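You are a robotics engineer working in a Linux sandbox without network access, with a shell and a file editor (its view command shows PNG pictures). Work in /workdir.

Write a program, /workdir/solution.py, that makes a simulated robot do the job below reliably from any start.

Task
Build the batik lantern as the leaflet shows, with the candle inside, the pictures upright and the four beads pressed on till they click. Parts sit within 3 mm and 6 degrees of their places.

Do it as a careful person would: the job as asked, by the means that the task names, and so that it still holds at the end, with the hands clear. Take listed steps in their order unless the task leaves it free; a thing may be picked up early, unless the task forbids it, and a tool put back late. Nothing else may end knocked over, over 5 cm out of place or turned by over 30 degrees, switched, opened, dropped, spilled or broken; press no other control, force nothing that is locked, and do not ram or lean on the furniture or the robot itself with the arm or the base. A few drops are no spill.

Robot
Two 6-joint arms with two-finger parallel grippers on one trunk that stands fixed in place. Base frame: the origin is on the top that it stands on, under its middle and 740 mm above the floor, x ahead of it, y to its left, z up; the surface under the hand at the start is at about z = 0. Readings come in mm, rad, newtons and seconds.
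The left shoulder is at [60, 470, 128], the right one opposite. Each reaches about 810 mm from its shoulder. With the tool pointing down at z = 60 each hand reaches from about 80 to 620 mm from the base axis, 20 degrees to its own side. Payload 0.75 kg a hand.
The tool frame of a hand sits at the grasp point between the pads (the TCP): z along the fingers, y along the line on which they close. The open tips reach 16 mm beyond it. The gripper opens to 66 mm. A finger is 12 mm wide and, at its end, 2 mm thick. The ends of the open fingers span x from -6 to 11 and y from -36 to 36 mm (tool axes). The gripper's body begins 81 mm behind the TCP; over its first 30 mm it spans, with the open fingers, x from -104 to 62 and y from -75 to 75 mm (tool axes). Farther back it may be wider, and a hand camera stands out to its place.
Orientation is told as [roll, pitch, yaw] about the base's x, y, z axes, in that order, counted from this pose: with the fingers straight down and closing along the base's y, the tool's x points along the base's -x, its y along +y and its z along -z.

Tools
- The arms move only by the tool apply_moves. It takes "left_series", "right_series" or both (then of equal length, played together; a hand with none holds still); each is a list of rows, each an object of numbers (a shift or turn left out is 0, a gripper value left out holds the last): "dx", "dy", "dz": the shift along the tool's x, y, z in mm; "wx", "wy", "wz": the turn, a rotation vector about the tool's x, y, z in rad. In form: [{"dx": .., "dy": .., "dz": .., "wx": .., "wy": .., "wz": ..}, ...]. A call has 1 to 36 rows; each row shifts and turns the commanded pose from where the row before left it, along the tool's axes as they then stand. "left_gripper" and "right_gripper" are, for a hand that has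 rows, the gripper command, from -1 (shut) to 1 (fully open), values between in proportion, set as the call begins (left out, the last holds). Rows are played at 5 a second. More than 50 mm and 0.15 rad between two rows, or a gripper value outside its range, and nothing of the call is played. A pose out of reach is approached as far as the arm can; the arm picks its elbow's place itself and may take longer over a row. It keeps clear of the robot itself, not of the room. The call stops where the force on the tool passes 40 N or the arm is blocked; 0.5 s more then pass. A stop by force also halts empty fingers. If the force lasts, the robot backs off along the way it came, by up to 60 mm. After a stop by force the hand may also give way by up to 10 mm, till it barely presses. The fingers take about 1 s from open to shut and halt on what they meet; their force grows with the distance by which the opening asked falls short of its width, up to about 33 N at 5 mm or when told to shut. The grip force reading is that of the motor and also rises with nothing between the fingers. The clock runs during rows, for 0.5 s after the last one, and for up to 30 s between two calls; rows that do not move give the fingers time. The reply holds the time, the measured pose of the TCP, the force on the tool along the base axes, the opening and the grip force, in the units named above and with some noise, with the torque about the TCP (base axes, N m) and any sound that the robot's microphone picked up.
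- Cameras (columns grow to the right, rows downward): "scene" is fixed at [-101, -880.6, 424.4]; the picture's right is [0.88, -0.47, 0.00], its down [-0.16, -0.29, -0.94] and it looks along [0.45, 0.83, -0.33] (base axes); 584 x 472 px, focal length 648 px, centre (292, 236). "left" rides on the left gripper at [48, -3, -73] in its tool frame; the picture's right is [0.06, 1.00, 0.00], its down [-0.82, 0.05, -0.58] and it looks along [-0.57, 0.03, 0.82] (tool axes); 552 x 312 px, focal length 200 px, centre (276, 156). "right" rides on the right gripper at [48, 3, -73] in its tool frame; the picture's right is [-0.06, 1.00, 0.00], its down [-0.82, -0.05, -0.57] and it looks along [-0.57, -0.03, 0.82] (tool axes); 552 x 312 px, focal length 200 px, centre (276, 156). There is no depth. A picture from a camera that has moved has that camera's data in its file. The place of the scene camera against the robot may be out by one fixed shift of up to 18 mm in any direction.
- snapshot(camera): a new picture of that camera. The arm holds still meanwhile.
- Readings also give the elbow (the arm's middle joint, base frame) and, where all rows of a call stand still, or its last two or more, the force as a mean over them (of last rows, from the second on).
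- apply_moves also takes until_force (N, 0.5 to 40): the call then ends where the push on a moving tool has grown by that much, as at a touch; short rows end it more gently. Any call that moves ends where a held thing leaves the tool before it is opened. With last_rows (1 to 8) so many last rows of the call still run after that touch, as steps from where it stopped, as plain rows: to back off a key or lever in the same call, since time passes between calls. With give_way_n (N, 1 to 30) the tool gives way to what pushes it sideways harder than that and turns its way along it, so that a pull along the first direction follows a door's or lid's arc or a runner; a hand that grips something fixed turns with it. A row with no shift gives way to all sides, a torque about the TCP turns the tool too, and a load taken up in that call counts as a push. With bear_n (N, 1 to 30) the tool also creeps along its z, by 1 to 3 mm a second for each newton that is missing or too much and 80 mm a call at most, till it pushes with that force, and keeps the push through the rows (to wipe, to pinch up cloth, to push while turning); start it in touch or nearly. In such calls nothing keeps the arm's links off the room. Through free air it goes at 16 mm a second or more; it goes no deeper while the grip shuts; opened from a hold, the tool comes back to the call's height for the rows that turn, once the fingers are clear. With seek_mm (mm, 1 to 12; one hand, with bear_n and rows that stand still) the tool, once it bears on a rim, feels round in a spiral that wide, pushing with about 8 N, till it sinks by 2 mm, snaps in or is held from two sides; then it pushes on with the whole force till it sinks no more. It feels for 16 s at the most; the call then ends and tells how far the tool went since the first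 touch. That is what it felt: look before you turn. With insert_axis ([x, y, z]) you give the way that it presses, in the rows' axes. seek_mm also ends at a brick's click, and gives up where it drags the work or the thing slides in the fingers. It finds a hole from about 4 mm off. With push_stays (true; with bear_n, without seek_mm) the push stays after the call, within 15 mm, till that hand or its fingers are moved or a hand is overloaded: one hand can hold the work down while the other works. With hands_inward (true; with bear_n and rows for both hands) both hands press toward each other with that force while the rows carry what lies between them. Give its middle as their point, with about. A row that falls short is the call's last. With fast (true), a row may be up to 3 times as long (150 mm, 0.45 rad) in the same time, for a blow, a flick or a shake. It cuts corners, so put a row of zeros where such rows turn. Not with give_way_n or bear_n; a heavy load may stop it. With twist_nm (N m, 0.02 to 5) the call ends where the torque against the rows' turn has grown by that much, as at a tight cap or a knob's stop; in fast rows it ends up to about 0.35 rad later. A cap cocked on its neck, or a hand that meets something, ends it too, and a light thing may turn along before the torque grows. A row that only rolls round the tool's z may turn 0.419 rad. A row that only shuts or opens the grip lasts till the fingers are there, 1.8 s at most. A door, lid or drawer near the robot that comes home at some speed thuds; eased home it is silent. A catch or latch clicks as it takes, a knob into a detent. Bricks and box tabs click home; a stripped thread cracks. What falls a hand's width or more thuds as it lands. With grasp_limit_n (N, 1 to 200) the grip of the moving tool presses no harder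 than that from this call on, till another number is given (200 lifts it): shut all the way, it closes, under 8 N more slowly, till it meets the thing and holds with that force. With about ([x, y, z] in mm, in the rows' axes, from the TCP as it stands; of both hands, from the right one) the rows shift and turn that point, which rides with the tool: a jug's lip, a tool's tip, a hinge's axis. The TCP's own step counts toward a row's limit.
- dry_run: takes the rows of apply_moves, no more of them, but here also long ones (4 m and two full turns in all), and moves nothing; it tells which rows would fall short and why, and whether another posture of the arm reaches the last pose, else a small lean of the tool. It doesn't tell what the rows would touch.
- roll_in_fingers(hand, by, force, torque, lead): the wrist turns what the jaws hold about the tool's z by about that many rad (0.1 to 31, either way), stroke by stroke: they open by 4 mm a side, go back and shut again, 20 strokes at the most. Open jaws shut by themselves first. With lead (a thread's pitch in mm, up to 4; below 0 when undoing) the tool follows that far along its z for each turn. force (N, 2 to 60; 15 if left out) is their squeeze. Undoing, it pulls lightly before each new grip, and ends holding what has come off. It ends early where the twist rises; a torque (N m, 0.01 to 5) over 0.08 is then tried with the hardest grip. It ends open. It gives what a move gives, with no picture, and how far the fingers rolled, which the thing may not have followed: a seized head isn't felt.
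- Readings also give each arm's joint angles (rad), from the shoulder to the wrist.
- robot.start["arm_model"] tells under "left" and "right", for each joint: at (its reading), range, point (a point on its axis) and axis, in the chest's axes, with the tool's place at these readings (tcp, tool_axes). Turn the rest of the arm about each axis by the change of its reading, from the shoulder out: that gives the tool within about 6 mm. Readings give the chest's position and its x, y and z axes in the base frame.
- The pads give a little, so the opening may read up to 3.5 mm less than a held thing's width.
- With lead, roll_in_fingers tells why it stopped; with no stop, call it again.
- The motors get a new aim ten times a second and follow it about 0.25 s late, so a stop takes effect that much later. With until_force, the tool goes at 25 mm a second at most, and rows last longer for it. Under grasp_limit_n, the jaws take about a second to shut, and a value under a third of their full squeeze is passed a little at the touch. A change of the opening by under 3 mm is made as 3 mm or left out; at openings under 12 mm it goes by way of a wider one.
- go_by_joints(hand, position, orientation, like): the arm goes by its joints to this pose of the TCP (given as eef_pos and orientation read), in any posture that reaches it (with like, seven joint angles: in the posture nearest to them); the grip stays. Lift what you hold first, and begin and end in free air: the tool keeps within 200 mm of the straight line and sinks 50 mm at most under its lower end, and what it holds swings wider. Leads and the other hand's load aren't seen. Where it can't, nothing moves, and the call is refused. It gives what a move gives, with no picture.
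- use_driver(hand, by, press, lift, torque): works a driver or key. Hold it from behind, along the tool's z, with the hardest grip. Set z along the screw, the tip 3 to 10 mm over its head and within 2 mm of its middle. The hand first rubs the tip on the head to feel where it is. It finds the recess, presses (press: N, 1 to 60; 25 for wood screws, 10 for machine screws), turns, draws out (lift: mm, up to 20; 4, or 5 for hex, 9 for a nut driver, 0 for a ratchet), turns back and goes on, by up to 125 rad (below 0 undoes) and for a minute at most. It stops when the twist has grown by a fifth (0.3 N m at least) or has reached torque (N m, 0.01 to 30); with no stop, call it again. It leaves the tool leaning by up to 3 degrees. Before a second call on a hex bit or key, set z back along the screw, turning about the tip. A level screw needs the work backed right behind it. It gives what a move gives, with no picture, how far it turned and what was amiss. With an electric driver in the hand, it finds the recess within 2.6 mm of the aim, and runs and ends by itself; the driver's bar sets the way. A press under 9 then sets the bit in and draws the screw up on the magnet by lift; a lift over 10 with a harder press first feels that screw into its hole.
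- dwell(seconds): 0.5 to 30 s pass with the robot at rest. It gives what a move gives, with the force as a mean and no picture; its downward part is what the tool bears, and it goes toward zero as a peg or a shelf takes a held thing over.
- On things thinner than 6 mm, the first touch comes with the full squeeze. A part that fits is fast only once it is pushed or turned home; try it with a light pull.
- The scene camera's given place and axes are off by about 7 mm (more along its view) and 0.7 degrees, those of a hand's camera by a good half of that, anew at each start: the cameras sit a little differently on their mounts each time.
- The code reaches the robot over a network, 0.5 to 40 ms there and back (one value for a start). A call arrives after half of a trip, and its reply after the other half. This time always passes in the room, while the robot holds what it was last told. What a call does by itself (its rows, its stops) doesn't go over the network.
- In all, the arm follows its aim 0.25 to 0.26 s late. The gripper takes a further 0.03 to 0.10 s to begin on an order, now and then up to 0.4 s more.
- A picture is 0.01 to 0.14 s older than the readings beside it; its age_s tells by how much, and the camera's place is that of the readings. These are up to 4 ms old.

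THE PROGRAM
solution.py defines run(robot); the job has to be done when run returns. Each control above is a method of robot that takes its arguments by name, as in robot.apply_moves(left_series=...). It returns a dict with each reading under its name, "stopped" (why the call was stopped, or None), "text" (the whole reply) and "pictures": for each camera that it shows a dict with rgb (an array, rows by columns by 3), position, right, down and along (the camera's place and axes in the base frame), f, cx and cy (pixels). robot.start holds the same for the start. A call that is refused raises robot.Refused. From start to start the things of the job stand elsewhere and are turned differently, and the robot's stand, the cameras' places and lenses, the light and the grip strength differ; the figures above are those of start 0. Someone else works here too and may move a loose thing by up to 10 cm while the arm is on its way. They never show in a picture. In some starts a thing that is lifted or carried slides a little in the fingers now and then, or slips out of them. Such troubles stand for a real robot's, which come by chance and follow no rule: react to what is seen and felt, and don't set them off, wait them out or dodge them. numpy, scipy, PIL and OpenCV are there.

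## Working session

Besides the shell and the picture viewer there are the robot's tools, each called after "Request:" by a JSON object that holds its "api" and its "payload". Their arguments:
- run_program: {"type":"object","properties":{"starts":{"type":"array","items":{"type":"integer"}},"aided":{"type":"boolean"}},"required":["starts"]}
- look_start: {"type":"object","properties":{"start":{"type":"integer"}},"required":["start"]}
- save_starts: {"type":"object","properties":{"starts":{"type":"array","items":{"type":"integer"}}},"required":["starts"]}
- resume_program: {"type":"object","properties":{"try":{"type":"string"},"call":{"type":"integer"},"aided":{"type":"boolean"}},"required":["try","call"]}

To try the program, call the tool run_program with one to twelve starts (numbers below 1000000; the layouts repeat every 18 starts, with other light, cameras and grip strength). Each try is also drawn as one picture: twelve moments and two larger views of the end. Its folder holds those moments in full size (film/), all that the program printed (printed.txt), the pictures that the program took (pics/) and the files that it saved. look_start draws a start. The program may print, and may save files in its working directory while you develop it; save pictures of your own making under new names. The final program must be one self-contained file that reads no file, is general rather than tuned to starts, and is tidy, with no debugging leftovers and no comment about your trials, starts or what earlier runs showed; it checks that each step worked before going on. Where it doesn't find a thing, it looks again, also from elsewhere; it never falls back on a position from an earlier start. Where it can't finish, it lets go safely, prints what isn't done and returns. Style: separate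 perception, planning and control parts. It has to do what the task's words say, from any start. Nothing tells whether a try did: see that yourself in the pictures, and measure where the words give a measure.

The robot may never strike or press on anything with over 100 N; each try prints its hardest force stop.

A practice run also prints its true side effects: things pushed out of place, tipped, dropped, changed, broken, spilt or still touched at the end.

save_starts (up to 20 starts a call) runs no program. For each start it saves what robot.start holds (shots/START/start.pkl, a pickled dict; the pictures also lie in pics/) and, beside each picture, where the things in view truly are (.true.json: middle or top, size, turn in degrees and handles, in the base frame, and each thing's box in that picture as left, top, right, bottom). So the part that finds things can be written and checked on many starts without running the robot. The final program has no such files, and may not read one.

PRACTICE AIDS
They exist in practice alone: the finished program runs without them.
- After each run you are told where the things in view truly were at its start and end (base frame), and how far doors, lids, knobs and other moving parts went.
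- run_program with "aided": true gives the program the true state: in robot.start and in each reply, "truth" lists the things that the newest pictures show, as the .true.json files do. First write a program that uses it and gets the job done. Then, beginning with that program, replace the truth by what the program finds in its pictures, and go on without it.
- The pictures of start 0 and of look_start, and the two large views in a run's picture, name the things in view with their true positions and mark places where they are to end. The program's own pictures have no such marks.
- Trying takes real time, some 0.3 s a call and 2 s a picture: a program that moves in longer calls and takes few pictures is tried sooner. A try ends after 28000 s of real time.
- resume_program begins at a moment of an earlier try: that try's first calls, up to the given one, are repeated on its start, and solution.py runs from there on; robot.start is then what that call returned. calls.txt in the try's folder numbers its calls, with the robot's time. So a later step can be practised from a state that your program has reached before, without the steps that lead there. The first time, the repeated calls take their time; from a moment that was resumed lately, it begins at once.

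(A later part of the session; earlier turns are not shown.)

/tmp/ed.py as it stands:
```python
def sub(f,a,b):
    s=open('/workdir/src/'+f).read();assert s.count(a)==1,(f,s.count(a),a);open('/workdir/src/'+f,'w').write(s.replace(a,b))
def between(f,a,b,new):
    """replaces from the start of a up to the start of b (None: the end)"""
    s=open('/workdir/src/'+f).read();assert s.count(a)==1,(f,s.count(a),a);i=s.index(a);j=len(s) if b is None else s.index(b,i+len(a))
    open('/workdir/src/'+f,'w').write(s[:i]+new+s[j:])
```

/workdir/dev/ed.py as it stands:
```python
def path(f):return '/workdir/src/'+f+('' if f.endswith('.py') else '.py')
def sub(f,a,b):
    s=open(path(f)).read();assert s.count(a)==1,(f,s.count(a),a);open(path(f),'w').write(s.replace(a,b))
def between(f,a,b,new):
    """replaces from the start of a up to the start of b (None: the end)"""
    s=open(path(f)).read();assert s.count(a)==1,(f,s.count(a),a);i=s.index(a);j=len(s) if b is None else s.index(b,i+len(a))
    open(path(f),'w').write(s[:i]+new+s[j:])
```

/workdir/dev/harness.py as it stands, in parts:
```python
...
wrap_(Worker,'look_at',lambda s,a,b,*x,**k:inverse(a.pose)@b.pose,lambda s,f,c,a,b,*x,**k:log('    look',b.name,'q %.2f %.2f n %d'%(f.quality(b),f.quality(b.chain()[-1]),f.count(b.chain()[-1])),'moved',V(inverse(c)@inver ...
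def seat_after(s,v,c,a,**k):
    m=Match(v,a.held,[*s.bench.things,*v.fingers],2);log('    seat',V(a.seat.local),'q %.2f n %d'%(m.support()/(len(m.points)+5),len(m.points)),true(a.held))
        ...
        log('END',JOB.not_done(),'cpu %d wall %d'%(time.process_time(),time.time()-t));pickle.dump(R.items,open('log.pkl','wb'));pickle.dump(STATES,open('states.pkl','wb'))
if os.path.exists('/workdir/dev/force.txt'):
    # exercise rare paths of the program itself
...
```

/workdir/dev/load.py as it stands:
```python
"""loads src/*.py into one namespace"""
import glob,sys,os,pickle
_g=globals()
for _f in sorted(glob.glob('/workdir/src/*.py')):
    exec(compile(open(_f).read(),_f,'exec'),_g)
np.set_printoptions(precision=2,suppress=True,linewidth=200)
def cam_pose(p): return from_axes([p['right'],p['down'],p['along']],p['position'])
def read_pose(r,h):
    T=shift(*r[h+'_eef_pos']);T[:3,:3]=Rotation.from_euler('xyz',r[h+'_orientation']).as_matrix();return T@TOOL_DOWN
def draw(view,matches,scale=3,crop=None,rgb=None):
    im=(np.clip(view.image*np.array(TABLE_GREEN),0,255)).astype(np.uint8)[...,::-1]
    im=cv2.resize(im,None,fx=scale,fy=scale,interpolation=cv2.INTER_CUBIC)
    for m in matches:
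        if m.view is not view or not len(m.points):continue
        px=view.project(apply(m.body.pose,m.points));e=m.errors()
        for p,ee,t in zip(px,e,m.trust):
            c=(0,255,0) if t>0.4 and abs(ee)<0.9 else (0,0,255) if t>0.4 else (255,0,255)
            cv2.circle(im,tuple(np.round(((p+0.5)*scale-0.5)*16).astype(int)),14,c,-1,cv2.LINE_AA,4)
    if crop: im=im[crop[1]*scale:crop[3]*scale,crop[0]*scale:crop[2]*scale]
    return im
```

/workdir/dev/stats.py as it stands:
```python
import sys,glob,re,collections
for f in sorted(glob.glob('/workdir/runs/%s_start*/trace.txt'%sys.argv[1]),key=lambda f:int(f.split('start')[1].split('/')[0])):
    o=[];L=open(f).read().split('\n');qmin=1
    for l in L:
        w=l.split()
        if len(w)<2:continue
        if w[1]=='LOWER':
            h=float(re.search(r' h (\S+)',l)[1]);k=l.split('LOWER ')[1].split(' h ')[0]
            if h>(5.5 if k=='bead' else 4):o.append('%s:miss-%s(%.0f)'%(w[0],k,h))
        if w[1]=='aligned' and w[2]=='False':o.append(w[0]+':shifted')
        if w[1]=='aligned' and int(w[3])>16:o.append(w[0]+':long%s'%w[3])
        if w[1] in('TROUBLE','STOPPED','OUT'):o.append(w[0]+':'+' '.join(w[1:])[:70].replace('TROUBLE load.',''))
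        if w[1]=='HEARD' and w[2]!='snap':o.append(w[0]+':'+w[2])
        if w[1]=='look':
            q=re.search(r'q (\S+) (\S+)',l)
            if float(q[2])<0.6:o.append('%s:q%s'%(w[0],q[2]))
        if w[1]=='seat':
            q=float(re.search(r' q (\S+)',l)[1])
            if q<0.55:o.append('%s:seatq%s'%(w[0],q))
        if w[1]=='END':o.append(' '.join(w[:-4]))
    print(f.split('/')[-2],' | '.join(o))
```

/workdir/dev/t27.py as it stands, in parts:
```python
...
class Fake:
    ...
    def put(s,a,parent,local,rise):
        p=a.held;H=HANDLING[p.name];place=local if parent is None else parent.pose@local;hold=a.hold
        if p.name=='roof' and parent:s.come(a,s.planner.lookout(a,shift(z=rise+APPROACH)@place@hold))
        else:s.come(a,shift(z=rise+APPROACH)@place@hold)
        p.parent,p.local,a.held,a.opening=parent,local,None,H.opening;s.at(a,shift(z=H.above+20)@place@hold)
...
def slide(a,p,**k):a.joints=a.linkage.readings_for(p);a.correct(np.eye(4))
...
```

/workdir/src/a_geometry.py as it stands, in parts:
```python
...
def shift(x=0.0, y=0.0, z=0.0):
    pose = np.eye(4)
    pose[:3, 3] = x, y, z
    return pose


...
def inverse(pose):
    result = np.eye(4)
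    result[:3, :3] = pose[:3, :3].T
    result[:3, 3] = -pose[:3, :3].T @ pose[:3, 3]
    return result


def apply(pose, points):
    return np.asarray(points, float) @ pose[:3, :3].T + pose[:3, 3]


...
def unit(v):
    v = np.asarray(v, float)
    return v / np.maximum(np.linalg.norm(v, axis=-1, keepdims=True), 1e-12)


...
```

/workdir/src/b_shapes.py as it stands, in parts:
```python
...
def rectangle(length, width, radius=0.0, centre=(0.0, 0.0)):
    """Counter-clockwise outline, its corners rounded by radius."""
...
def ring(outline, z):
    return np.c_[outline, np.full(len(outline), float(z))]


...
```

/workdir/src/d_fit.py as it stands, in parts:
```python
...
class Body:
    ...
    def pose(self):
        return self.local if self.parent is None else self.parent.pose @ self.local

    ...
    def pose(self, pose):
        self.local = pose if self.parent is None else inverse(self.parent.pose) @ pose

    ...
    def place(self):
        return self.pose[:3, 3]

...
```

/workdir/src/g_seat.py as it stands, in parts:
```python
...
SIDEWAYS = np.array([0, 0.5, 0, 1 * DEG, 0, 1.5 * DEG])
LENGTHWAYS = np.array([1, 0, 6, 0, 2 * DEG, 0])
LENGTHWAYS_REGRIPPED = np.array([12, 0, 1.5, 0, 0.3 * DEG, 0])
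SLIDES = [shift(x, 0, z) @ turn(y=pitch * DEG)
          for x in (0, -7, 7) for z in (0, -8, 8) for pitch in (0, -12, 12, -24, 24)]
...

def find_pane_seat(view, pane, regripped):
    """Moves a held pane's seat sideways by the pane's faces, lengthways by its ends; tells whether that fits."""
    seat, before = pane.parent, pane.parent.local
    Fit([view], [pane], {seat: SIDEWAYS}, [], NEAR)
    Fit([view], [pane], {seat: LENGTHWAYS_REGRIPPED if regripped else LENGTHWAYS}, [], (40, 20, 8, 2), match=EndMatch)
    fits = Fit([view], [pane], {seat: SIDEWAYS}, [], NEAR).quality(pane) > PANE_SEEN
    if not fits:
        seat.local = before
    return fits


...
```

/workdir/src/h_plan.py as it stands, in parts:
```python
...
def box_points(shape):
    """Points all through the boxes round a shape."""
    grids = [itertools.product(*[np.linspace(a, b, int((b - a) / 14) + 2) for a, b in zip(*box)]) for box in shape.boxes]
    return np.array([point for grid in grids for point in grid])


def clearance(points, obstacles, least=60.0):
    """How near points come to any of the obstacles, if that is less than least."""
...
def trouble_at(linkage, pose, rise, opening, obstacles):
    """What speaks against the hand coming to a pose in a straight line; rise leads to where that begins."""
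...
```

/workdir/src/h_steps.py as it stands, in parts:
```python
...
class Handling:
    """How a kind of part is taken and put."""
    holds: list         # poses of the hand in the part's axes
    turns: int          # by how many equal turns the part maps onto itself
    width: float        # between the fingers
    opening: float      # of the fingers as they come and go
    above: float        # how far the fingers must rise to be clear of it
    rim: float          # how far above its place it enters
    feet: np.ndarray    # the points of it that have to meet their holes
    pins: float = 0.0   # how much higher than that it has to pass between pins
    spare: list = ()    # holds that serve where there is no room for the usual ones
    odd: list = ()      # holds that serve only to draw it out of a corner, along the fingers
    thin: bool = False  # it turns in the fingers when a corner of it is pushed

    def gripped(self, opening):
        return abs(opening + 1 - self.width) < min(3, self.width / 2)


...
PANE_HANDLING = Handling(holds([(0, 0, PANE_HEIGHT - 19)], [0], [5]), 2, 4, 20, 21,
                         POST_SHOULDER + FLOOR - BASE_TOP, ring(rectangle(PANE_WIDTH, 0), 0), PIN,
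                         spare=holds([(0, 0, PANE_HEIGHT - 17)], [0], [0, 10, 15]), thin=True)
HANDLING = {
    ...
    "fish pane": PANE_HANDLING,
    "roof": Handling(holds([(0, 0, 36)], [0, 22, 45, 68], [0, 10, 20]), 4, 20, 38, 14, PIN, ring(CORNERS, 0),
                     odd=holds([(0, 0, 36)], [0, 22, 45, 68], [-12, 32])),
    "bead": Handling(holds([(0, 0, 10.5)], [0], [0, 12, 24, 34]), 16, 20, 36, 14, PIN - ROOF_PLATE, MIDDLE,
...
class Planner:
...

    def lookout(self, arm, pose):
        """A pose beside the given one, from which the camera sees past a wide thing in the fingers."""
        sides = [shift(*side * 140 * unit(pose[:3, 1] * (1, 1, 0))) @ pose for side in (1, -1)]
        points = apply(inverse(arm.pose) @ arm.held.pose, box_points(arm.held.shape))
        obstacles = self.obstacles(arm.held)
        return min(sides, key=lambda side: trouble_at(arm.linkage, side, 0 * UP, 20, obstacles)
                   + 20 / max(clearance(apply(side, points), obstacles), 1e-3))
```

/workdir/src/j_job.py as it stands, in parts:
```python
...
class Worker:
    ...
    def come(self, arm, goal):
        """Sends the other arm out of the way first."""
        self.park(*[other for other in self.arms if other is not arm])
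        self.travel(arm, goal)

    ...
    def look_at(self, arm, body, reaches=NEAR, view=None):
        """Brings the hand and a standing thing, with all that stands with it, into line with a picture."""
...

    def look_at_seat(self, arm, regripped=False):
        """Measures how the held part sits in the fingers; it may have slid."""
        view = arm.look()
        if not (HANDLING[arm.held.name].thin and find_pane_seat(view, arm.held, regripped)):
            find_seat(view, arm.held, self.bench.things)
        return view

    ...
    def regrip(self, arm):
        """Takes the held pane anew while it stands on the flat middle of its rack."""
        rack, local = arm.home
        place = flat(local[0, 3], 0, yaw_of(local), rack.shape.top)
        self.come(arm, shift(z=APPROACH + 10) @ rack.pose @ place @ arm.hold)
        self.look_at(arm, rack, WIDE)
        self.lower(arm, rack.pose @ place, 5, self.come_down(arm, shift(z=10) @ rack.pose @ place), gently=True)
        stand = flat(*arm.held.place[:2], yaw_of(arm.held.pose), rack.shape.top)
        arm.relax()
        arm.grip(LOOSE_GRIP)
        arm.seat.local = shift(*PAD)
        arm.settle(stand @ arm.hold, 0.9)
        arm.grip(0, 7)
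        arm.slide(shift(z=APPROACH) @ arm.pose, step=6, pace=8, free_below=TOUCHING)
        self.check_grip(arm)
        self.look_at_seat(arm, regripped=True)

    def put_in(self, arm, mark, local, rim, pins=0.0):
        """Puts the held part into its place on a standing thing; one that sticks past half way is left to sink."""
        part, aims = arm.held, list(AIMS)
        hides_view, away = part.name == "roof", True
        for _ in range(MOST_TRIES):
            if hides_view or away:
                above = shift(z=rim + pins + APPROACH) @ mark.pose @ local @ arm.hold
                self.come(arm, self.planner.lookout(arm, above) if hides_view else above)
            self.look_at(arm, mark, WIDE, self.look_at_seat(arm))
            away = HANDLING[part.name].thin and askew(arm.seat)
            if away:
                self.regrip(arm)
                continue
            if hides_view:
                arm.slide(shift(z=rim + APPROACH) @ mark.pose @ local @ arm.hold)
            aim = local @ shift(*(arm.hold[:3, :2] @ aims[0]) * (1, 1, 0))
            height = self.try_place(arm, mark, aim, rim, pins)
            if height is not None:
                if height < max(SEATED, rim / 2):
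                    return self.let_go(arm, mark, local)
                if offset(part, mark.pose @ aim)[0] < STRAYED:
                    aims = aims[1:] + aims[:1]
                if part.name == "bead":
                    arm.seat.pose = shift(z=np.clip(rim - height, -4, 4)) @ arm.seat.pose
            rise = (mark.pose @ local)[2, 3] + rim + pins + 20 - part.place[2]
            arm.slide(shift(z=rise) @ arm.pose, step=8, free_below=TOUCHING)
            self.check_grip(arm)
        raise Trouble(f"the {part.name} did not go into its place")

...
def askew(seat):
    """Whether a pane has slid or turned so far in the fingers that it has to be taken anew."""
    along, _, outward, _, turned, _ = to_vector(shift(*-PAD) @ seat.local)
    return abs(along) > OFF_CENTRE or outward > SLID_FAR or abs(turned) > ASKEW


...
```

View /workdir/v/a.png

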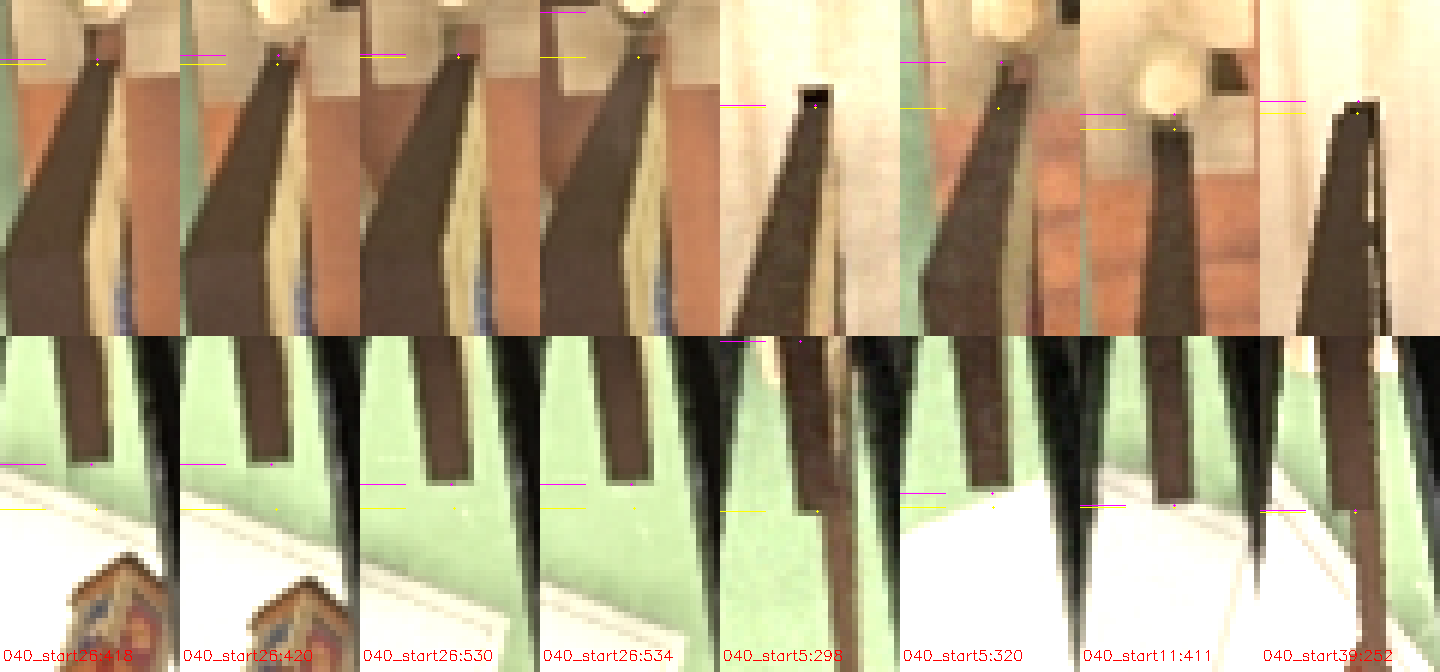

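```bash
cd /workdir/dev && cat > /tmp/e.py <<'EOF'
import sys;sys.path.insert(0,'/workdir/dev')
from ed import *
sub('g_seat','''LENGTHWAYS = np.array([1, 0, 6, 0, 2 * DEG, 0])
LENGTHWAYS_REGRIPPED = np.array([12, 0, 1.5, 0, 0.3 * DEG, 0])
''','''SLID = np.array([0, 0, 6, 0, 0, 0])
SLID_AND_TURNED = np.array([1, 0, 6, 0, 2 * DEG, 0])
REGRIPPED = np.array([12, 0, 1.5, 0, 0.3 * DEG, 0])
''')
sub('g_seat','def find_pane_seat(view, pane, regripped):','def find_pane_seat(view, pane, lengthways):')
sub('g_seat','{seat: LENGTHWAYS_REGRIPPED if regripped else LENGTHWAYS}','{seat: lengthways}')
sub('j_job','def look_at_seat(self, arm, regripped=False):','def look_at_seat(self, arm, lengthways=SLID):')
sub('j_job','find_pane_seat(view, arm.held, regripped)','find_pane_seat(view, arm.held, lengthways)')
sub('j_job','self.look_at_seat(arm, regripped=True)','self.look_at_seat(arm, REGRIPPED)')
between('j_job','        part, aims = arm.held, list(AIMS)','            aim = local @','''        part, handling, aims = arm.held, HANDLING[arm.held.name], list(AIMS)

        def above():
            return shift(z=rim + pins + APPROACH) @ mark.pose @ local @ arm.hold

        for attempt in range(MOST_TRIES):
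            if handling.lookout or attempt == 0:
                self.come(arm, self.planner.lookout(arm, above(), mark) if handling.lookout else above())
            self.look_at(arm, mark, WIDE, self.look_at_seat(arm, SLID_AND_TURNED))
            if handling.thin and askew(arm.seat):
                self.regrip(arm)
                continue
            if handling.lookout:
                arm.slide(above())
''')
between('h_steps','    def lookout(self',None,'''    def lookout(self, arm, pose, mark):
        """A pose beside the given one, from which the camera sees the held part apart from the thing below."""
        aside = HANDLING[arm.held.name].lookout * unit(pose[:3, 1] * (1, 1, 0))
        points = apply(inverse(arm.hold), box_points(arm.held.shape))
        obstacles = self.obstacles(arm.held)

        def cost(side):
            return (trouble_at(arm.linkage, side, 0 * UP, 20, obstacles)
                    + 20 / max(clearance(apply(side, points), obstacles), 1e-3)
                    - 0.05 * np.linalg.norm(side[:2, 3] - mark.place[:2]))

        return min([shift(*aside) @ pose, shift(*-aside) @ pose], key=cost)
''')
between('h_steps','    holds: list ','    def gripped','''    holds: list             # poses of the hand in the part's axes
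    turns: int              # by how many equal turns the part maps onto itself
    width: float            # between the fingers
    opening: float          # of the fingers as they come and go
    above: float            # how far the fingers must rise to be clear of it
    rim: float              # how far above its place it enters
    feet: np.ndarray        # the points of it that have to meet their holes
    pins: float = 0.0       # how much higher than that it has to pass between pins
    lookout: float = 0.0    # how far beside its place the hand takes a look first
    spare: list = ()        # holds that serve where there is no room for the usual ones
    odd: list = ()          # holds that serve only to draw it out of a corner, along the fingers
    thin: bool = False      # it turns in the fingers when a corner of it is pushed

''')
sub('h_steps','''ring(rectangle(PANE_WIDTH, 0), 0), PIN,
                         spare''','''ring(rectangle(PANE_WIDTH, 0), 0), PIN,
                         lookout=22, spare''')
sub('h_steps','''ring(CORNERS, 0),
                     odd''','''ring(CORNERS, 0),
                     lookout=140, odd''')
EOF
python /tmp/e.py; sed -i 's/def seat_after(s,v,c,a,\*\*k):/def seat_after(s,v,c,a,*x):/' harness.py; sed -i 's/s.planner.lookout(a,shift(z=rise+APPROACH)@place@hold))/s.planner.lookout(a,shift(z=rise+APPROACH)@place@hold,parent))/; s/if p.name==.roof. and parent:/if H.lookout and parent:/' t27.py; export OMP_NUM_THREADS=1 OPENBLAS_NUM_THREADS=1; (python t27.py 0 0 3 4 5 > /tmp/a.txt 2>&1 & python t27.py 0 11 12 15 17 > /tmp/b.txt 2>&1; wait); cat /tmp/a.txt /tmp/b.txt; ls force.txt
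```

```text
0 31s [175. -48. -45.] 18 
3 34s [175. -48. -45.] 15 beL 3.3 t34
4 26s [175. -35. -60.] 15 caR 2.0 t12
5 18s [175. -48. -30.] 15 caR 1.8 t0
11 34s [175. -35.  30.] 18 caL 2.8 t34
12 29s [183. -56. -57.] 15 
15 29s [230. -48.  15.] 17 beL 1.9 t34
17 29s [175. -35.  15.] 16 caL 2.8 t0ls: cannot access 'force.txt': No such file or directory
```

Request:
{"api": "run_program", "payload": {"starts": [26,35,11,5,39,24,20,27], "aided": true}}

```text
start 26: the program ran to its end; ended at 1127 s after 668 calls; force stops 0; side effects: none; picture: runs/041_start26/film.png
truly, at the start (base frame, mm): lantern base middle [291.0, -70.0, 9.0], turned 28.0 degrees; battery candle middle [464.0, 91.0, 25.0], turned 1.0 degrees; grooved post middle [334.0, 241.0, 72.0], turned -92.0 degrees; grooved post middle [332.0, 186.0, 72.0], turned -2.0 degrees; grooved post middle [330.0, 131.0, 72.0], turned -92.0 degrees; grooved post middle [328.0, 76.0, 72.0], turned 178.0 degrees; flower pane middle [388.0, -291.0, 58.0], turned -75.0 degrees; flower pane middle [466.0, -374.0, 58.0], turned -75.0 degrees; fish pane middle [414.0, -387.0, 58.0], turned -75.0 degrees; fish pane middle [441.0, -277.0, 58.0], turned -75.0 degrees; lantern roof middle [159.0, -310.0, 22.0], turned 47.0 degrees; corner bead middle [115.0, -36.0, 9.0], turned -93.0 degrees; corner bead middle [69.0, 262.0, 9.0], turned 162.0 degrees; corner bead middle [353.0, 334.0, 9.0], turned -98.0 degrees; corner bead middle [71.0, 83.0, 9.0], turned 82.0 degrees; post rack middle [331.0, 159.0, 8.0], turned -92.0 degrees
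truly, at the end (base frame, mm): lantern base middle [175.0, -32.0, 9.0], turned 30.0 degrees; grooved post middle [118.0, -16.0, 72.0], turned -60.0 degrees; grooved post middle [191.0, 25.0, 72.0], turned -150.0 degrees; grooved post middle [233.0, -48.0, 72.0], turned 120.0 degrees; fish pane middle [154.0, 4.0, 70.0], turned 30.0 degrees; lantern roof middle [175.0, -32.0, 145.0], turned 30.0 degrees; corner bead middle [233.0, -48.0, 138.0], turned 170.0 degrees; corner bead middle [191.0, 25.0, 138.0], turned -155.0 degrees; corner bead middle [159.0, -90.0, 138.0], turned 154.0 degrees; pane rack middle [425.0, -333.0, 12.0], turned -75.0 degrees; post rack middle [331.0, 159.0, 8.0], turned -92.0 degrees
Trouble: the left hand did not get down to the bead.
Trouble: the base is not where it was.
The lantern is built.

start 35: the program ran to its end; ended at 925 s after 557 calls; force stops 0; side effects: none; picture: runs/041_start35/film.png
truly, at the start (base frame, mm): lantern base middle [140.0, 95.0, 9.0], turned -81.0 degrees; battery candle middle [218.0, 425.0, 25.0], turned -149.0 degrees; grooved post middle [342.0, 475.0, 72.0], turned -78.0 degrees; grooved post middle [354.0, 421.0, 72.0], turned 12.0 degrees; grooved post middle [366.0, 368.0, 72.0], turned -78.0 degrees; grooved post middle [378.0, 314.0, 72.0], turned -168.0 degrees; flower pane middle [344.0, -121.0, 58.0], turned -87.0 degrees; flower pane middle [402.0, -219.0, 58.0], turned -87.0 degrees; fish pane middle [348.0, -221.0, 58.0], turned -87.0 degrees; fish pane middle [398.0, -119.0, 58.0], turned -87.0 degrees; lantern roof middle [210.0, -104.0, 22.0], turned 155.0 degrees; corner bead middle [196.0, 307.0, 9.0], turned -26.0 degrees; corner bead middle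 [353.0, 41.0, 9.0], turned -154.0 degrees; corner bead middle [304.0, 158.0, 9.0], turned -132.0 degrees; corner bead middle [303.0, 4.0, 9.0], turned -160.0 degrees; pane rack middle [373.0, -170.0, 12.0], turned -87.0 degrees
truly, at the end (base frame, mm): lantern base middle [178.0, -46.0, 9.0], turned -76.0 degrees; grooved post middle [128.0, -15.0, 72.0], turned -76.0 degrees; grooved post middle [209.0, 5.0, 72.0], turned -166.0 degrees; grooved post middle [229.0, -76.0, 72.0], turned 104.0 degrees; flower pane middle [169.0, -5.0, 70.0], turned -166.0 degrees; lantern roof middle [179.0, -46.0, 145.0], turned 104.0 degrees; corner bead middle [128.0, -16.0, 138.0], turned -28.0 degrees; corner bead middle [229.0, -76.0, 138.0], turned -132.0 degrees; corner bead middle [209.0, 5.0, 138.0], turned -176.0 degrees; corner bead middle [148.0, -96.0, 138.0], turned -96.0 degrees; post rack middle [360.0, 395.0, 8.0], turned -78.0 degrees; pane rack middle [374.0, -170.0, 12.0], turned -88.0 degrees
The lantern is built.

start 11: the program ran to its end; ended at 1091 s after 657 calls; force stops 0; side effects: none; picture: runs/041_start11/film.png
truly, at the start (base frame, mm): lantern base middle [169.0, -55.0, 9.0], turned 169.0 degrees; battery candle middle [31.0, 97.0, 25.0], turned 57.0 degrees; grooved post middle [164.0, 279.0, 72.0], turned -75.0 degrees; grooved post middle [178.0, 226.0, 72.0], turned 15.0 degrees; grooved post middle [192.0, 173.0, 72.0], turned -75.0 degrees; grooved post middle [206.0, 120.0, 72.0], turned -165.0 degrees; flower pane middle [201.0, -222.0, 58.0], turned -80.0 degrees; flower pane middle [272.0, -311.0, 58.0], turned -80.0 degrees; fish pane middle [219.0, -320.0, 58.0], turned -80.0 degrees; fish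 pane middle [254.0, -212.0, 58.0], turned -80.0 degrees; lantern roof middle [344.0, -22.0, 22.0], turned -126.0 degrees; corner bead middle [207.0, 60.0, 9.0], turned 79.0 degrees; corner bead middle [67.0, 330.0, 9.0], turned 33.0 degrees; corner bead middle [297.0, 149.0, 9.0], turned -10.0 degrees; corner bead middle [312.0, 406.0, 9.0], turned 123.0 degrees; pane rack middle [237.0, -266.0, 12.0], turned -80.0 degrees
truly, at the end (base frame, mm): lantern base middle [171.0, -34.0, 9.0], turned 120.0 degrees; grooved post middle [187.0, 23.0, 72.0], turned -150.0 degrees; grooved post middle [156.0, -92.0, 72.0], turned 30.0 degrees; grooved post middle [114.0, -19.0, 72.0], turned -60.0 degrees; grooved post middle [229.0, -50.0, 72.0], turned 120.0 degrees; fish pane middle [135.0, -56.0, 70.0], turned -60.0 degrees; lantern roof middle [172.0, -34.0, 145.0], turned -60.0 degrees; corner bead middle [228.0, -50.0, 138.0], turned 169.0 degrees; corner bead middle [114.0, -19.0, 138.0], turned -125.0 degrees; corner bead middle [156.0, -92.0, 138.0], turned 6.0 degrees; corner bead middle [187.0, 23.0, 138.0], turned 57.0 degrees; pane rack middle [236.0, -268.0, 12.0], turned -80.0 degrees; post rack middle [185.0, 199.0, 8.0], turned -75.0 degrees
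The lantern is built.

start 5: the program ran to its end; ended at 946 s after 564 calls; force stops 0; side effects: none; picture: runs/041_start5/film.png
truly, at the start (base frame, mm): lantern base middle [376.0, 100.0, 9.0], turned -135.0 degrees; battery candle middle [397.0, -64.0, 25.0], turned 174.0 degrees; grooved post middle [330.0, 432.0, 72.0], turned -105.0 degrees; grooved post middle [317.0, 379.0, 72.0], turned -15.0 degrees; grooved post middle [303.0, 326.0, 72.0], turned -105.0 degrees; grooved post middle [289.0, 272.0, 72.0], turned 165.0 degrees; flower pane middle [266.0, -86.0, 58.0], turned -117.0 degrees; flower pane middle [268.0, -200.0, 58.0], turned -117.0 degrees; fish pane middle [220.0, -175.0, 58.0], turned -117.0 degrees; fish pane middle [314.0, -111.0, 58.0], turned -117.0 degrees; lantern roof middle [128.0, 128.0, 22.0], turned 160.0 degrees; corner bead middle [245.0, 513.0, 9.0], turned 9.0 degrees; corner bead middle [407.0, 473.0, 9.0], turned 117.0 degrees; corner bead middle [212.0, 369.0, 9.0], turned 85.0 degrees; pane rack middle [267.0, -143.0, 12.0], turned -117.0 degrees; post rack middle [310.0, 352.0, 8.0], turned -105.0 degrees
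truly, at the end (base frame, mm): lantern base middle [174.0, -51.0, 9.0], turned 60.0 degrees; grooved post middle [117.0, -67.0, 72.0], turned -30.0 degrees; grooved post middle [232.0, -36.0, 72.0], turned 150.0 degrees; grooved post middle [159.0, 6.0, 72.0], turned -120.0 degrees; flower pane middle [196.0, -15.0, 70.0], turned -30.0 degrees; fish pane middle [138.0, -30.0, 70.0], turned -120.0 degrees; lantern roof middle [175.0, -51.0, 145.0], turned 150.0 degrees; corner bead middle [232.0, -36.0, 138.0], turned 169.0 degrees; corner bead middle [159.0, 6.0, 138.0], turned -43.0 degrees; corner bead middle [117.0, -67.0, 138.0], turned 79.0 degrees; corner bead middle [190.0, -109.0, 138.0], turned -49.0 degrees; post rack middle [309.0, 353.0, 8.0], turned -104.0 degrees; pane rack middle [267.0, -145.0, 12.0], turned -118.0 degrees
The lantern is built.

start 39: the program ran to its end; ended at 995 s after 634 calls; force stops 0; side effects: none; picture: runs/041_start39/film.png
truly, at the start (base frame, mm): lantern base middle [87.0, -171.0, 9.0], turned -150.0 degrees; battery candle middle [134.0, 277.0, 25.0], turned -150.0 degrees; grooved post middle [401.0, 231.0, 72.0], turned -91.0 degrees; grooved post middle [400.0, 176.0, 72.0], turned -1.0 degrees; grooved post middle [399.0, 121.0, 72.0], turned -91.0 degrees; grooved post middle [398.0, 66.0, 72.0], turned 179.0 degrees; flower pane middle [459.0, -240.0, 58.0], turned -108.0 degrees; flower pane middle [480.0, -351.0, 58.0], turned -108.0 degrees; fish pane middle [429.0, -335.0, 58.0], turned -108.0 degrees; fish pane middle [510.0, -256.0, 58.0], turned -108.0 degrees; lantern roof middle [459.0, -78.0, 22.0], turned 179.0 degrees; corner bead middle [377.0, 388.0, 9.0],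 turned -159.0 degrees; corner bead middle [195.0, 401.0, 9.0], turned 75.0 degrees; post rack middle [400.0, 148.0, 8.0], turned -91.0 degrees; pane rack middle [469.0, -295.0, 12.0], turned -108.0 degrees; leaflet middle [651.0, 49.0, 133.0], turned -87.0 degrees
truly, at the end (base frame, mm): lantern base middle [181.0, -49.0, 9.0], turned 136.0 degrees; grooved post middle [180.0, 10.0, 72.0], turned -134.0 degrees; grooved post middle [182.0, -109.0, 72.0], turned 46.0 degrees; grooved post middle [122.0, -50.0, 72.0], turned -44.0 degrees; grooved post middle [241.0, -48.0, 72.0], turned 136.0 degrees; flower pane middle [152.0, -79.0, 70.0], turned -44.0 degrees; fish pane middle [212.0, -78.0, 70.0], turned -134.0 degrees; lantern roof middle [181.0, -49.0, 145.0], turned 136.0 degrees; corner bead middle [180.0, 11.0, 138.0], turned -18.0 degrees; corner bead middle [241.0, -48.0, 138.0], turned 85.0 degrees; corner bead middle [122.0, -50.0, 138.0], turned 84.0 degrees; corner bead middle [182.0, -109.0, 138.0], turned 148.0 degrees; pane rack middle [470.0, -295.0, 12.0], turned -108.0 degrees; post rack middle [399.0, 148.0, 8.0], turned -91.0 degrees
The lantern is built.

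start 24: the program ran to its end; ended at 1031 s after 628 calls; force stops 0; side effects: none; picture: runs/041_start24/film.png
truly, at the start (base frame, mm): lantern base middle [137.0, -111.0, 9.0], turned 60.0 degrees; battery candle middle [360.0, -160.0, 25.0], turned -93.0 degrees; grooved post middle [348.0, 259.0, 72.0], turned -103.0 degrees; grooved post middle [335.0, 206.0, 72.0], turned -13.0 degrees; grooved post middle [323.0, 152.0, 72.0], turned -103.0 degrees; grooved post middle [311.0, 98.0, 72.0], turned 167.0 degrees; flower pane middle [392.0, -298.0, 58.0], turned -106.0 degrees; flower pane middle [417.0, -409.0, 58.0], turned -106.0 degrees; fish pane middle [365.0, -394.0, 58.0], turned -106.0 degrees; fish pane middle [444.0, -312.0, 58.0], turned -106.0 degrees; lantern roof middle [230.0, -292.0, 22.0], turned -173.0 degrees; corner bead middle [214.0, 64.0, 9.0], turned -38.0 degrees; corner bead middle [288.0, -83.0, 9.0], turned -143.0 degrees; corner bead middle [61.0, 262.0, 9.0], turned 35.0 degrees; corner bead middle [345.0, -111.0, 9.0], turned 71.0 degrees; post rack middle [329.0, 179.0, 8.0], turned -103.0 degrees
truly, at the end (base frame, mm): lantern base middle [174.0, -43.0, 9.0], turned 46.0 degrees; grooved post middle [115.0, -43.0, 72.0], turned -44.0 degrees; grooved post middle [175.0, -102.0, 72.0], turned 46.0 degrees; grooved post middle [174.0, 17.0, 72.0], turned -134.0 degrees; flower pane middle [145.0, -72.0, 70.0], turned -44.0 degrees; lantern roof middle [175.0, -43.0, 145.0], turned -134.0 degrees; corner bead middle [115.0, -43.0, 138.0], turned -132.0 degrees; corner bead middle [175.0, -102.0, 138.0], turned 117.0 degrees; corner bead middle [174.0, 17.0, 138.0], turned 57.0 degrees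; corner bead middle [234.0, -42.0, 138.0], turned 63.0 degrees; pane rack middle [405.0, -353.0, 12.0], turned -106.0 degrees; post rack middle [330.0, 179.0, 8.0], turned -103.0 degrees
Trouble: the bead is not where it was.
The lantern is built.

start 20: the program ran to its end; ended at 1040 s after 667 calls; force stops 0; side effects: none; picture: runs/041_start20/film.png
truly, at the start (base frame, mm): lantern base middle [137.0, -17.0, 9.0], turned -5.0 degrees; battery candle middle [62.0, 114.0, 25.0], turned 145.0 degrees; grooved post middle [293.0, 454.0, 72.0], turned -78.0 degrees; grooved post middle [304.0, 400.0, 72.0], turned 12.0 degrees; grooved post middle [316.0, 346.0, 72.0], turned -78.0 degrees; grooved post middle [327.0, 293.0, 72.0], turned -168.0 degrees; flower pane middle [331.0, -247.0, 58.0], turned -93.0 degrees; flower pane middle [380.0, -350.0, 58.0], turned -93.0 degrees; fish pane middle [326.0, -347.0, 58.0], turned -93.0 degrees; fish pane middle [385.0, -250.0, 58.0], turned -93.0 degrees; lantern roof middle [340.0, -42.0, 22.0], turned -106.0 degrees; corner bead middle [271.0, 150.0, 9.0], turned 67.0 degrees; corner bead middle [343.0, 119.0, 9.0], turned -51.0 degrees; corner bead middle [138.0, 169.0, 9.0], turned -148.0 degrees; corner bead middle [234.0, 108.0, 9.0], turned -35.0 degrees; pane rack middle [356.0, -299.0, 12.0], turned -93.0 degrees
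truly, at the end (base frame, mm): lantern base middle [181.0, -46.0, 9.0], turned -46.0 degrees; grooved post middle [182.0, 13.0, 72.0], turned -136.0 degrees; grooved post middle [240.0, -47.0, 72.0], turned 134.0 degrees; grooved post middle [121.0, -45.0, 72.0], turned -46.0 degrees; fish pane middle [152.0, -16.0, 70.0], turned -137.0 degrees; lantern roof middle [181.0, -46.0, 145.0], turned -136.0 degrees; corner bead middle [182.0, 13.0, 138.0], turned 56.0 degrees; corner bead middle [240.0, -47.0, 138.0], turned -30.0 degrees; corner bead middle [121.0, -45.0, 138.0], turned -99.0 degrees; corner bead middle [180.0, -106.0, 138.0], turned 7.0 degrees; post rack middle [308.0, 375.0, 8.0], turned -78.0 degrees; pane rack middle [355.0, -299.0, 12.0], turned -93.0 degrees
The lantern is built.

start 27: the program ran to its end; ended at 1201 s after 726 calls; force stops 0; side effects: none; picture: runs/041_start27/film.png
truly, at the start (base frame, mm): lantern base middle [215.0, -64.0, 9.0], turned 26.0 degrees; battery candle middle [78.0, 165.0, 25.0], turned -54.0 degrees; grooved post middle [264.0, 313.0, 72.0], turned -98.0 degrees; grooved post middle [257.0, 258.0, 72.0], turned -8.0 degrees; grooved post middle [249.0, 204.0, 72.0], turned -98.0 degrees; grooved post middle [241.0, 149.0, 72.0], turned 172.0 degrees; flower pane middle [370.0, -243.0, 58.0], turned -80.0 degrees; flower pane middle [440.0, -333.0, 58.0], turned -80.0 degrees; fish pane middle [387.0, -342.0, 58.0], turned -80.0 degrees; fish pane middle [423.0, -234.0, 58.0], turned -80.0 degrees; lantern roof middle [116.0, -251.0, 22.0], turned 6.0 degrees; corner bead middle [50.0, 256.0, 9.0], turned 70.0 degrees; corner bead middle [334.0, 226.0, 9.0], turned -44.0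 degrees; corner bead middle [374.0, 347.0, 9.0], turned -79.0 degrees; corner bead middle [407.0, -50.0, 9.0], turned -49.0 degrees; post rack middle [253.0, 231.0, 8.0], turned -98.0 degrees
truly, at the end (base frame, mm): lantern base middle [199.0, -82.0, 9.0], turned 22.0 degrees; grooved post middle [145.0, -59.0, 72.0], turned -68.0 degrees; grooved post middle [223.0, -27.0, 72.0], turned -158.0 degrees; grooved post middle [254.0, -105.0, 72.0], turned 112.0 degrees; grooved post middle [176.0, -137.0, 72.0], turned 22.0 degrees; flower pane middle [184.0, -43.0, 70.0], turned -158.0 degrees; flower pane middle [216.0, -121.0, 70.0], turned -157.0 degrees; fish pane middle [161.0, -98.0, 70.0], turned -68.0 degrees; lantern roof middle [199.0, -82.0, 145.0], turned -68.0 degrees; corner bead middle [223.0, -27.0, 138.0], turned 62.0 degrees; corner bead middle [145.0, -59.0, 138.0], turned -96.0 degrees; corner bead middle [254.0, -105.0, 138.0], turned -41.0 degrees; corner bead middle [176.0, -137.0, 138.0], turned -146.0 degrees; pane rack middle [405.0, -288.0, 12.0], turned -81.0 degrees; post rack middle [252.0, 231.0, 8.0], turned -98.0 degrees
Trouble: the base is not where it was.
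The lantern is built.
```

```bash
cd /workdir && python dev/stats.py 041; for s in 26 27; do grep -B14 -A6 "TROUBLE the" runs/041_start$s/trace.txt | cut -c1-230; echo; done
```

```text
041_start5 208:long17 | 373:miss-roof(11) | 413:miss-bead(10) | 532:seatq0.48 | 564 END []
041_start11 581:seatq0.51 | 657 END []
041_start20 114:miss-candle(11) | 238:shifted | 238:long20 | 303:miss-flower pane(105) | 321:miss-flower pane(105) | 344:shifted | 667 END []
041_start24 253:miss-flower pane(105) | 429:seatq0.49 | 497:TROUBLE the bead is not where it was. | 628 END []
041_start26 61:TROUBLE the left hand did not get down to the bead. | 80:seatq0.45 | 91:TROUBLE the base is not where it was. | 213:miss-post(12) | 466:miss-fish pane(105) | 531:seatq0.54 | 602:seatq0.53 | 668 END []
041_start27 123:TROUBLE the base is not where it was. | 218:shifted | 218:long17 | 226:shifted | 285:shifted | 305:shifted | 554:q0.57 | 581:seatq0.44 | 653:seatq0.53 | 726 END []
041_start35 385:miss-roof(16) | 396:miss-roof(16) | 404:miss-roof(16) | 557 END []
041_start39 120:miss-post(10) | 234:miss-post(12) | 399:shifted | 491:seatq0.53 | 634 END []
48 SURVEY missing [] ['leaflet'] [('base', [289.0, -70.0], 'err[-2, 0, 0] tilt0'), ('roof', [156.0, -308.0], 'err[-3, 2, 0] tilt0'), ('post rack', [329.0, 159.0], ''), ('pane rack', [424.0, -331.0], 'err[-3, 1, 0] tilt0'), ('candl
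48 STATION [175.0, -35.0, 0.0, 0.0, 0.0, 30.0]
48 TAKE bead left cost 0.5 tilt 14 [114.0, -35.0] -> [150.0, 150.0]
51     look bead q 0.85 0.85 n 30 moved [1.4, 1.8, 0.0, 0.0, -0.0, -0.0] err[1, 1, 0] tilt0
54     look bead q 0.85 0.85 n 39 moved [-0.2, -0.1, -0.1, -0.0, 0.0, -0.0] err[1, 1, 0] tilt0
61 TROUBLE the left hand did not get down to the bead.
65 STATION [175.0, -35.0, 0.0, 0.0, 0.0, 30.0]
65 TAKE bead left cost 0.5 tilt 0 [116.0, -35.0] -> [150.0, 150.0]
68     look bead q 0.83 0.83 n 25 moved [-0.1, -0.0, -0.1, -0.0, 0.0, -0.0] err[1, 1, 0] tilt0
71     look bead q 0.78 0.78 n 29 moved [-0.0, -0.1, -0.0, -0.0, -0.0, -0.0] err[1, 1, 0] tilt0
77   taken [4.2, 0.0, 12.1, 0.0, 0.1, 0.0] 18.5
80     seat [4.0, 0.1, 12.1, -0.0, 0.1, 0.0] q 0.45 n 20 err[2, 1, 0] tilt1
83    LOWER bead h -0.5 free 2.8 [(-2.8, -1.6, 2.2, 2.5), (-3.1, -1.5, -0.5, 12.5)]
87     look bead q 0.83 0.83 n 26 moved [0.4, -0.2, -0.1, -0.0, 0.0, 0.0] err[1, 2, 0] tilt0
87 TAKE base right cost 0.3 tilt 0 [289.0, -70.0] -> [175.0, -35.0]
91 TROUBLE the base is not where it was.
138 SURVEY missing [] ['leaflet'] [('base', [267.0, -120.0], 'err[-2, 1, 0] tilt0'), ('roof', [157.0, -308.0], 'err[-2, 2, 0] tilt0'), ('post rack', [329.0, 159.0], ''), ('pane rack', [424.0, -331.0], 'err[-3, 1, 0] tilt0'), ('can
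138 STATION [175.0, -35.0, 0.0, 0.0, 0.0, 30.0]
138 TAKE base right cost 0.3 tilt 0 [267.0, -120.0] -> [175.0, -35.0]
141     look base q 0.99 0.99 n 385 moved [0.6, -1.5, -0.1, -0.0, 0.1, -0.2] err[-1, 0, 0] tilt0
143     look base q 0.99 0.99 n 405 moved [-0.3, -0.1, 0.1, 0.0, 0.0, 0.0] err[-1, 0, 0] tilt0
149   taken [4.3, 0.0, 11.9, 0.0, 0.1, 0.0] 42.0

91     seat [3.4, 0.0, 12.2, 0.2, -0.4, 0.1] q 0.88 n 344 err[-6, 1, 2] tilt1
91     look base q 0.97 0.97 n 180 moved [-0.3, 0.2, 2.7, 0.0, 0.5, -0.1] err[-5, 1, 0] tilt0
98     seat [3.3, 0.0, 12.2, 0.2, -0.4, 0.0] q 0.89 n 344 err[-5, 0, -1] tilt1
98     look base q 0.97 0.97 n 193 moved [0.5, -0.1, 0.0, -0.2, -0.0, -0.0] err[-5, 1, 0] tilt0
102     seat [3.4, 0.0, 12.1, 0.2, -0.4, 0.1] q 0.88 n 344 err[-5, 1, 0] tilt0
102     look base q 0.97 0.97 n 194 moved [-0.1, 0.0, -0.1, 0.1, -0.0, 0.0] err[-5, 1, 0] tilt0
102    aligned True 9 [-0.1, -0.2, 1.4, -0.2, 0.1, -0.1]
107    LOWER post h -0.5 free 2.5 [(0.6, -0.1, 10.6, 0.4), (0.2, -0.2, 7.5, 2.6), (0.2, -2.7, 7.2, 1.6), (0.1, 0.2, 0.7, -0.7), (-0.4, -1.3, -0.5, 12.2)]
111     look post q 0.89 0.93 n 269 moved [0.5, 0.0, -0.9, 0.0, -0.3, -0.2] err[-6, 1, 0] tilt0
111 TAKE post left cost 0.5 tilt 15 [239.0, 206.0] -> [266.0, -80.0]
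114     look post q 0.89 0.95 n 409 moved [0.8, 0.1, 0.8, -0.1, -0.2, 0.1] err[-9, 2, 0] tilt0
116     look post q 0.87 0.94 n 445 moved [-0.4, -0.2, -0.7, -0.1, 0.1, 0.0] err[-9, 2, 0] tilt0
120   taken [3.1, 0.0, 11.7, 0.0, -0.1, 0.0] 19.3
123     seat [10.0, 0.1, 41.5, -0.2, -3.7, -0.2] q 0.83 n 214 err[-6, 1, 3] tilt2
123 TROUBLE the base is not where it was.
196 SURVEY missing [] ['leaflet'] [('base', [194.0, -79.0], 'err[-5, 2, 0] tilt0'), ('roof', [113.0, -251.0], 'err[-3, 0, 0] tilt0'), ('post rack', [242.0, 233.0], ''), ('pane rack', [402.0, -283.0], 'err[-3, 5, 0] tilt0'), ('bead
199     seat [8.6, 0.4, 43.8, -0.4, -4.9, -1.4] q 0.66 n 209 err[-9, 2, 4] tilt3
199     look post rack q 0.96 0.96 n 189 moved [0.0, 0.1, -0.2, 0.1, 0.0, 0.1] err[-10, 2, 0] tilt0
203     seat [10.1, 0.2, 50.9, -0.3, -5.5, -0.6] q 0.80 n 182 err[-9, 2, -1] tilt1
203     look post rack q 0.97 0.97 n 244 moved [-0.3, 0.0, -0.2, -0.0, 0.1, -0.0] err[-11, 2, 0] tilt0
205     seat [10.4, 0.2, 51.0, -0.3, -5.0, -0.5] q 0.82 n 196 err[-10, 2, 0] tilt0
```

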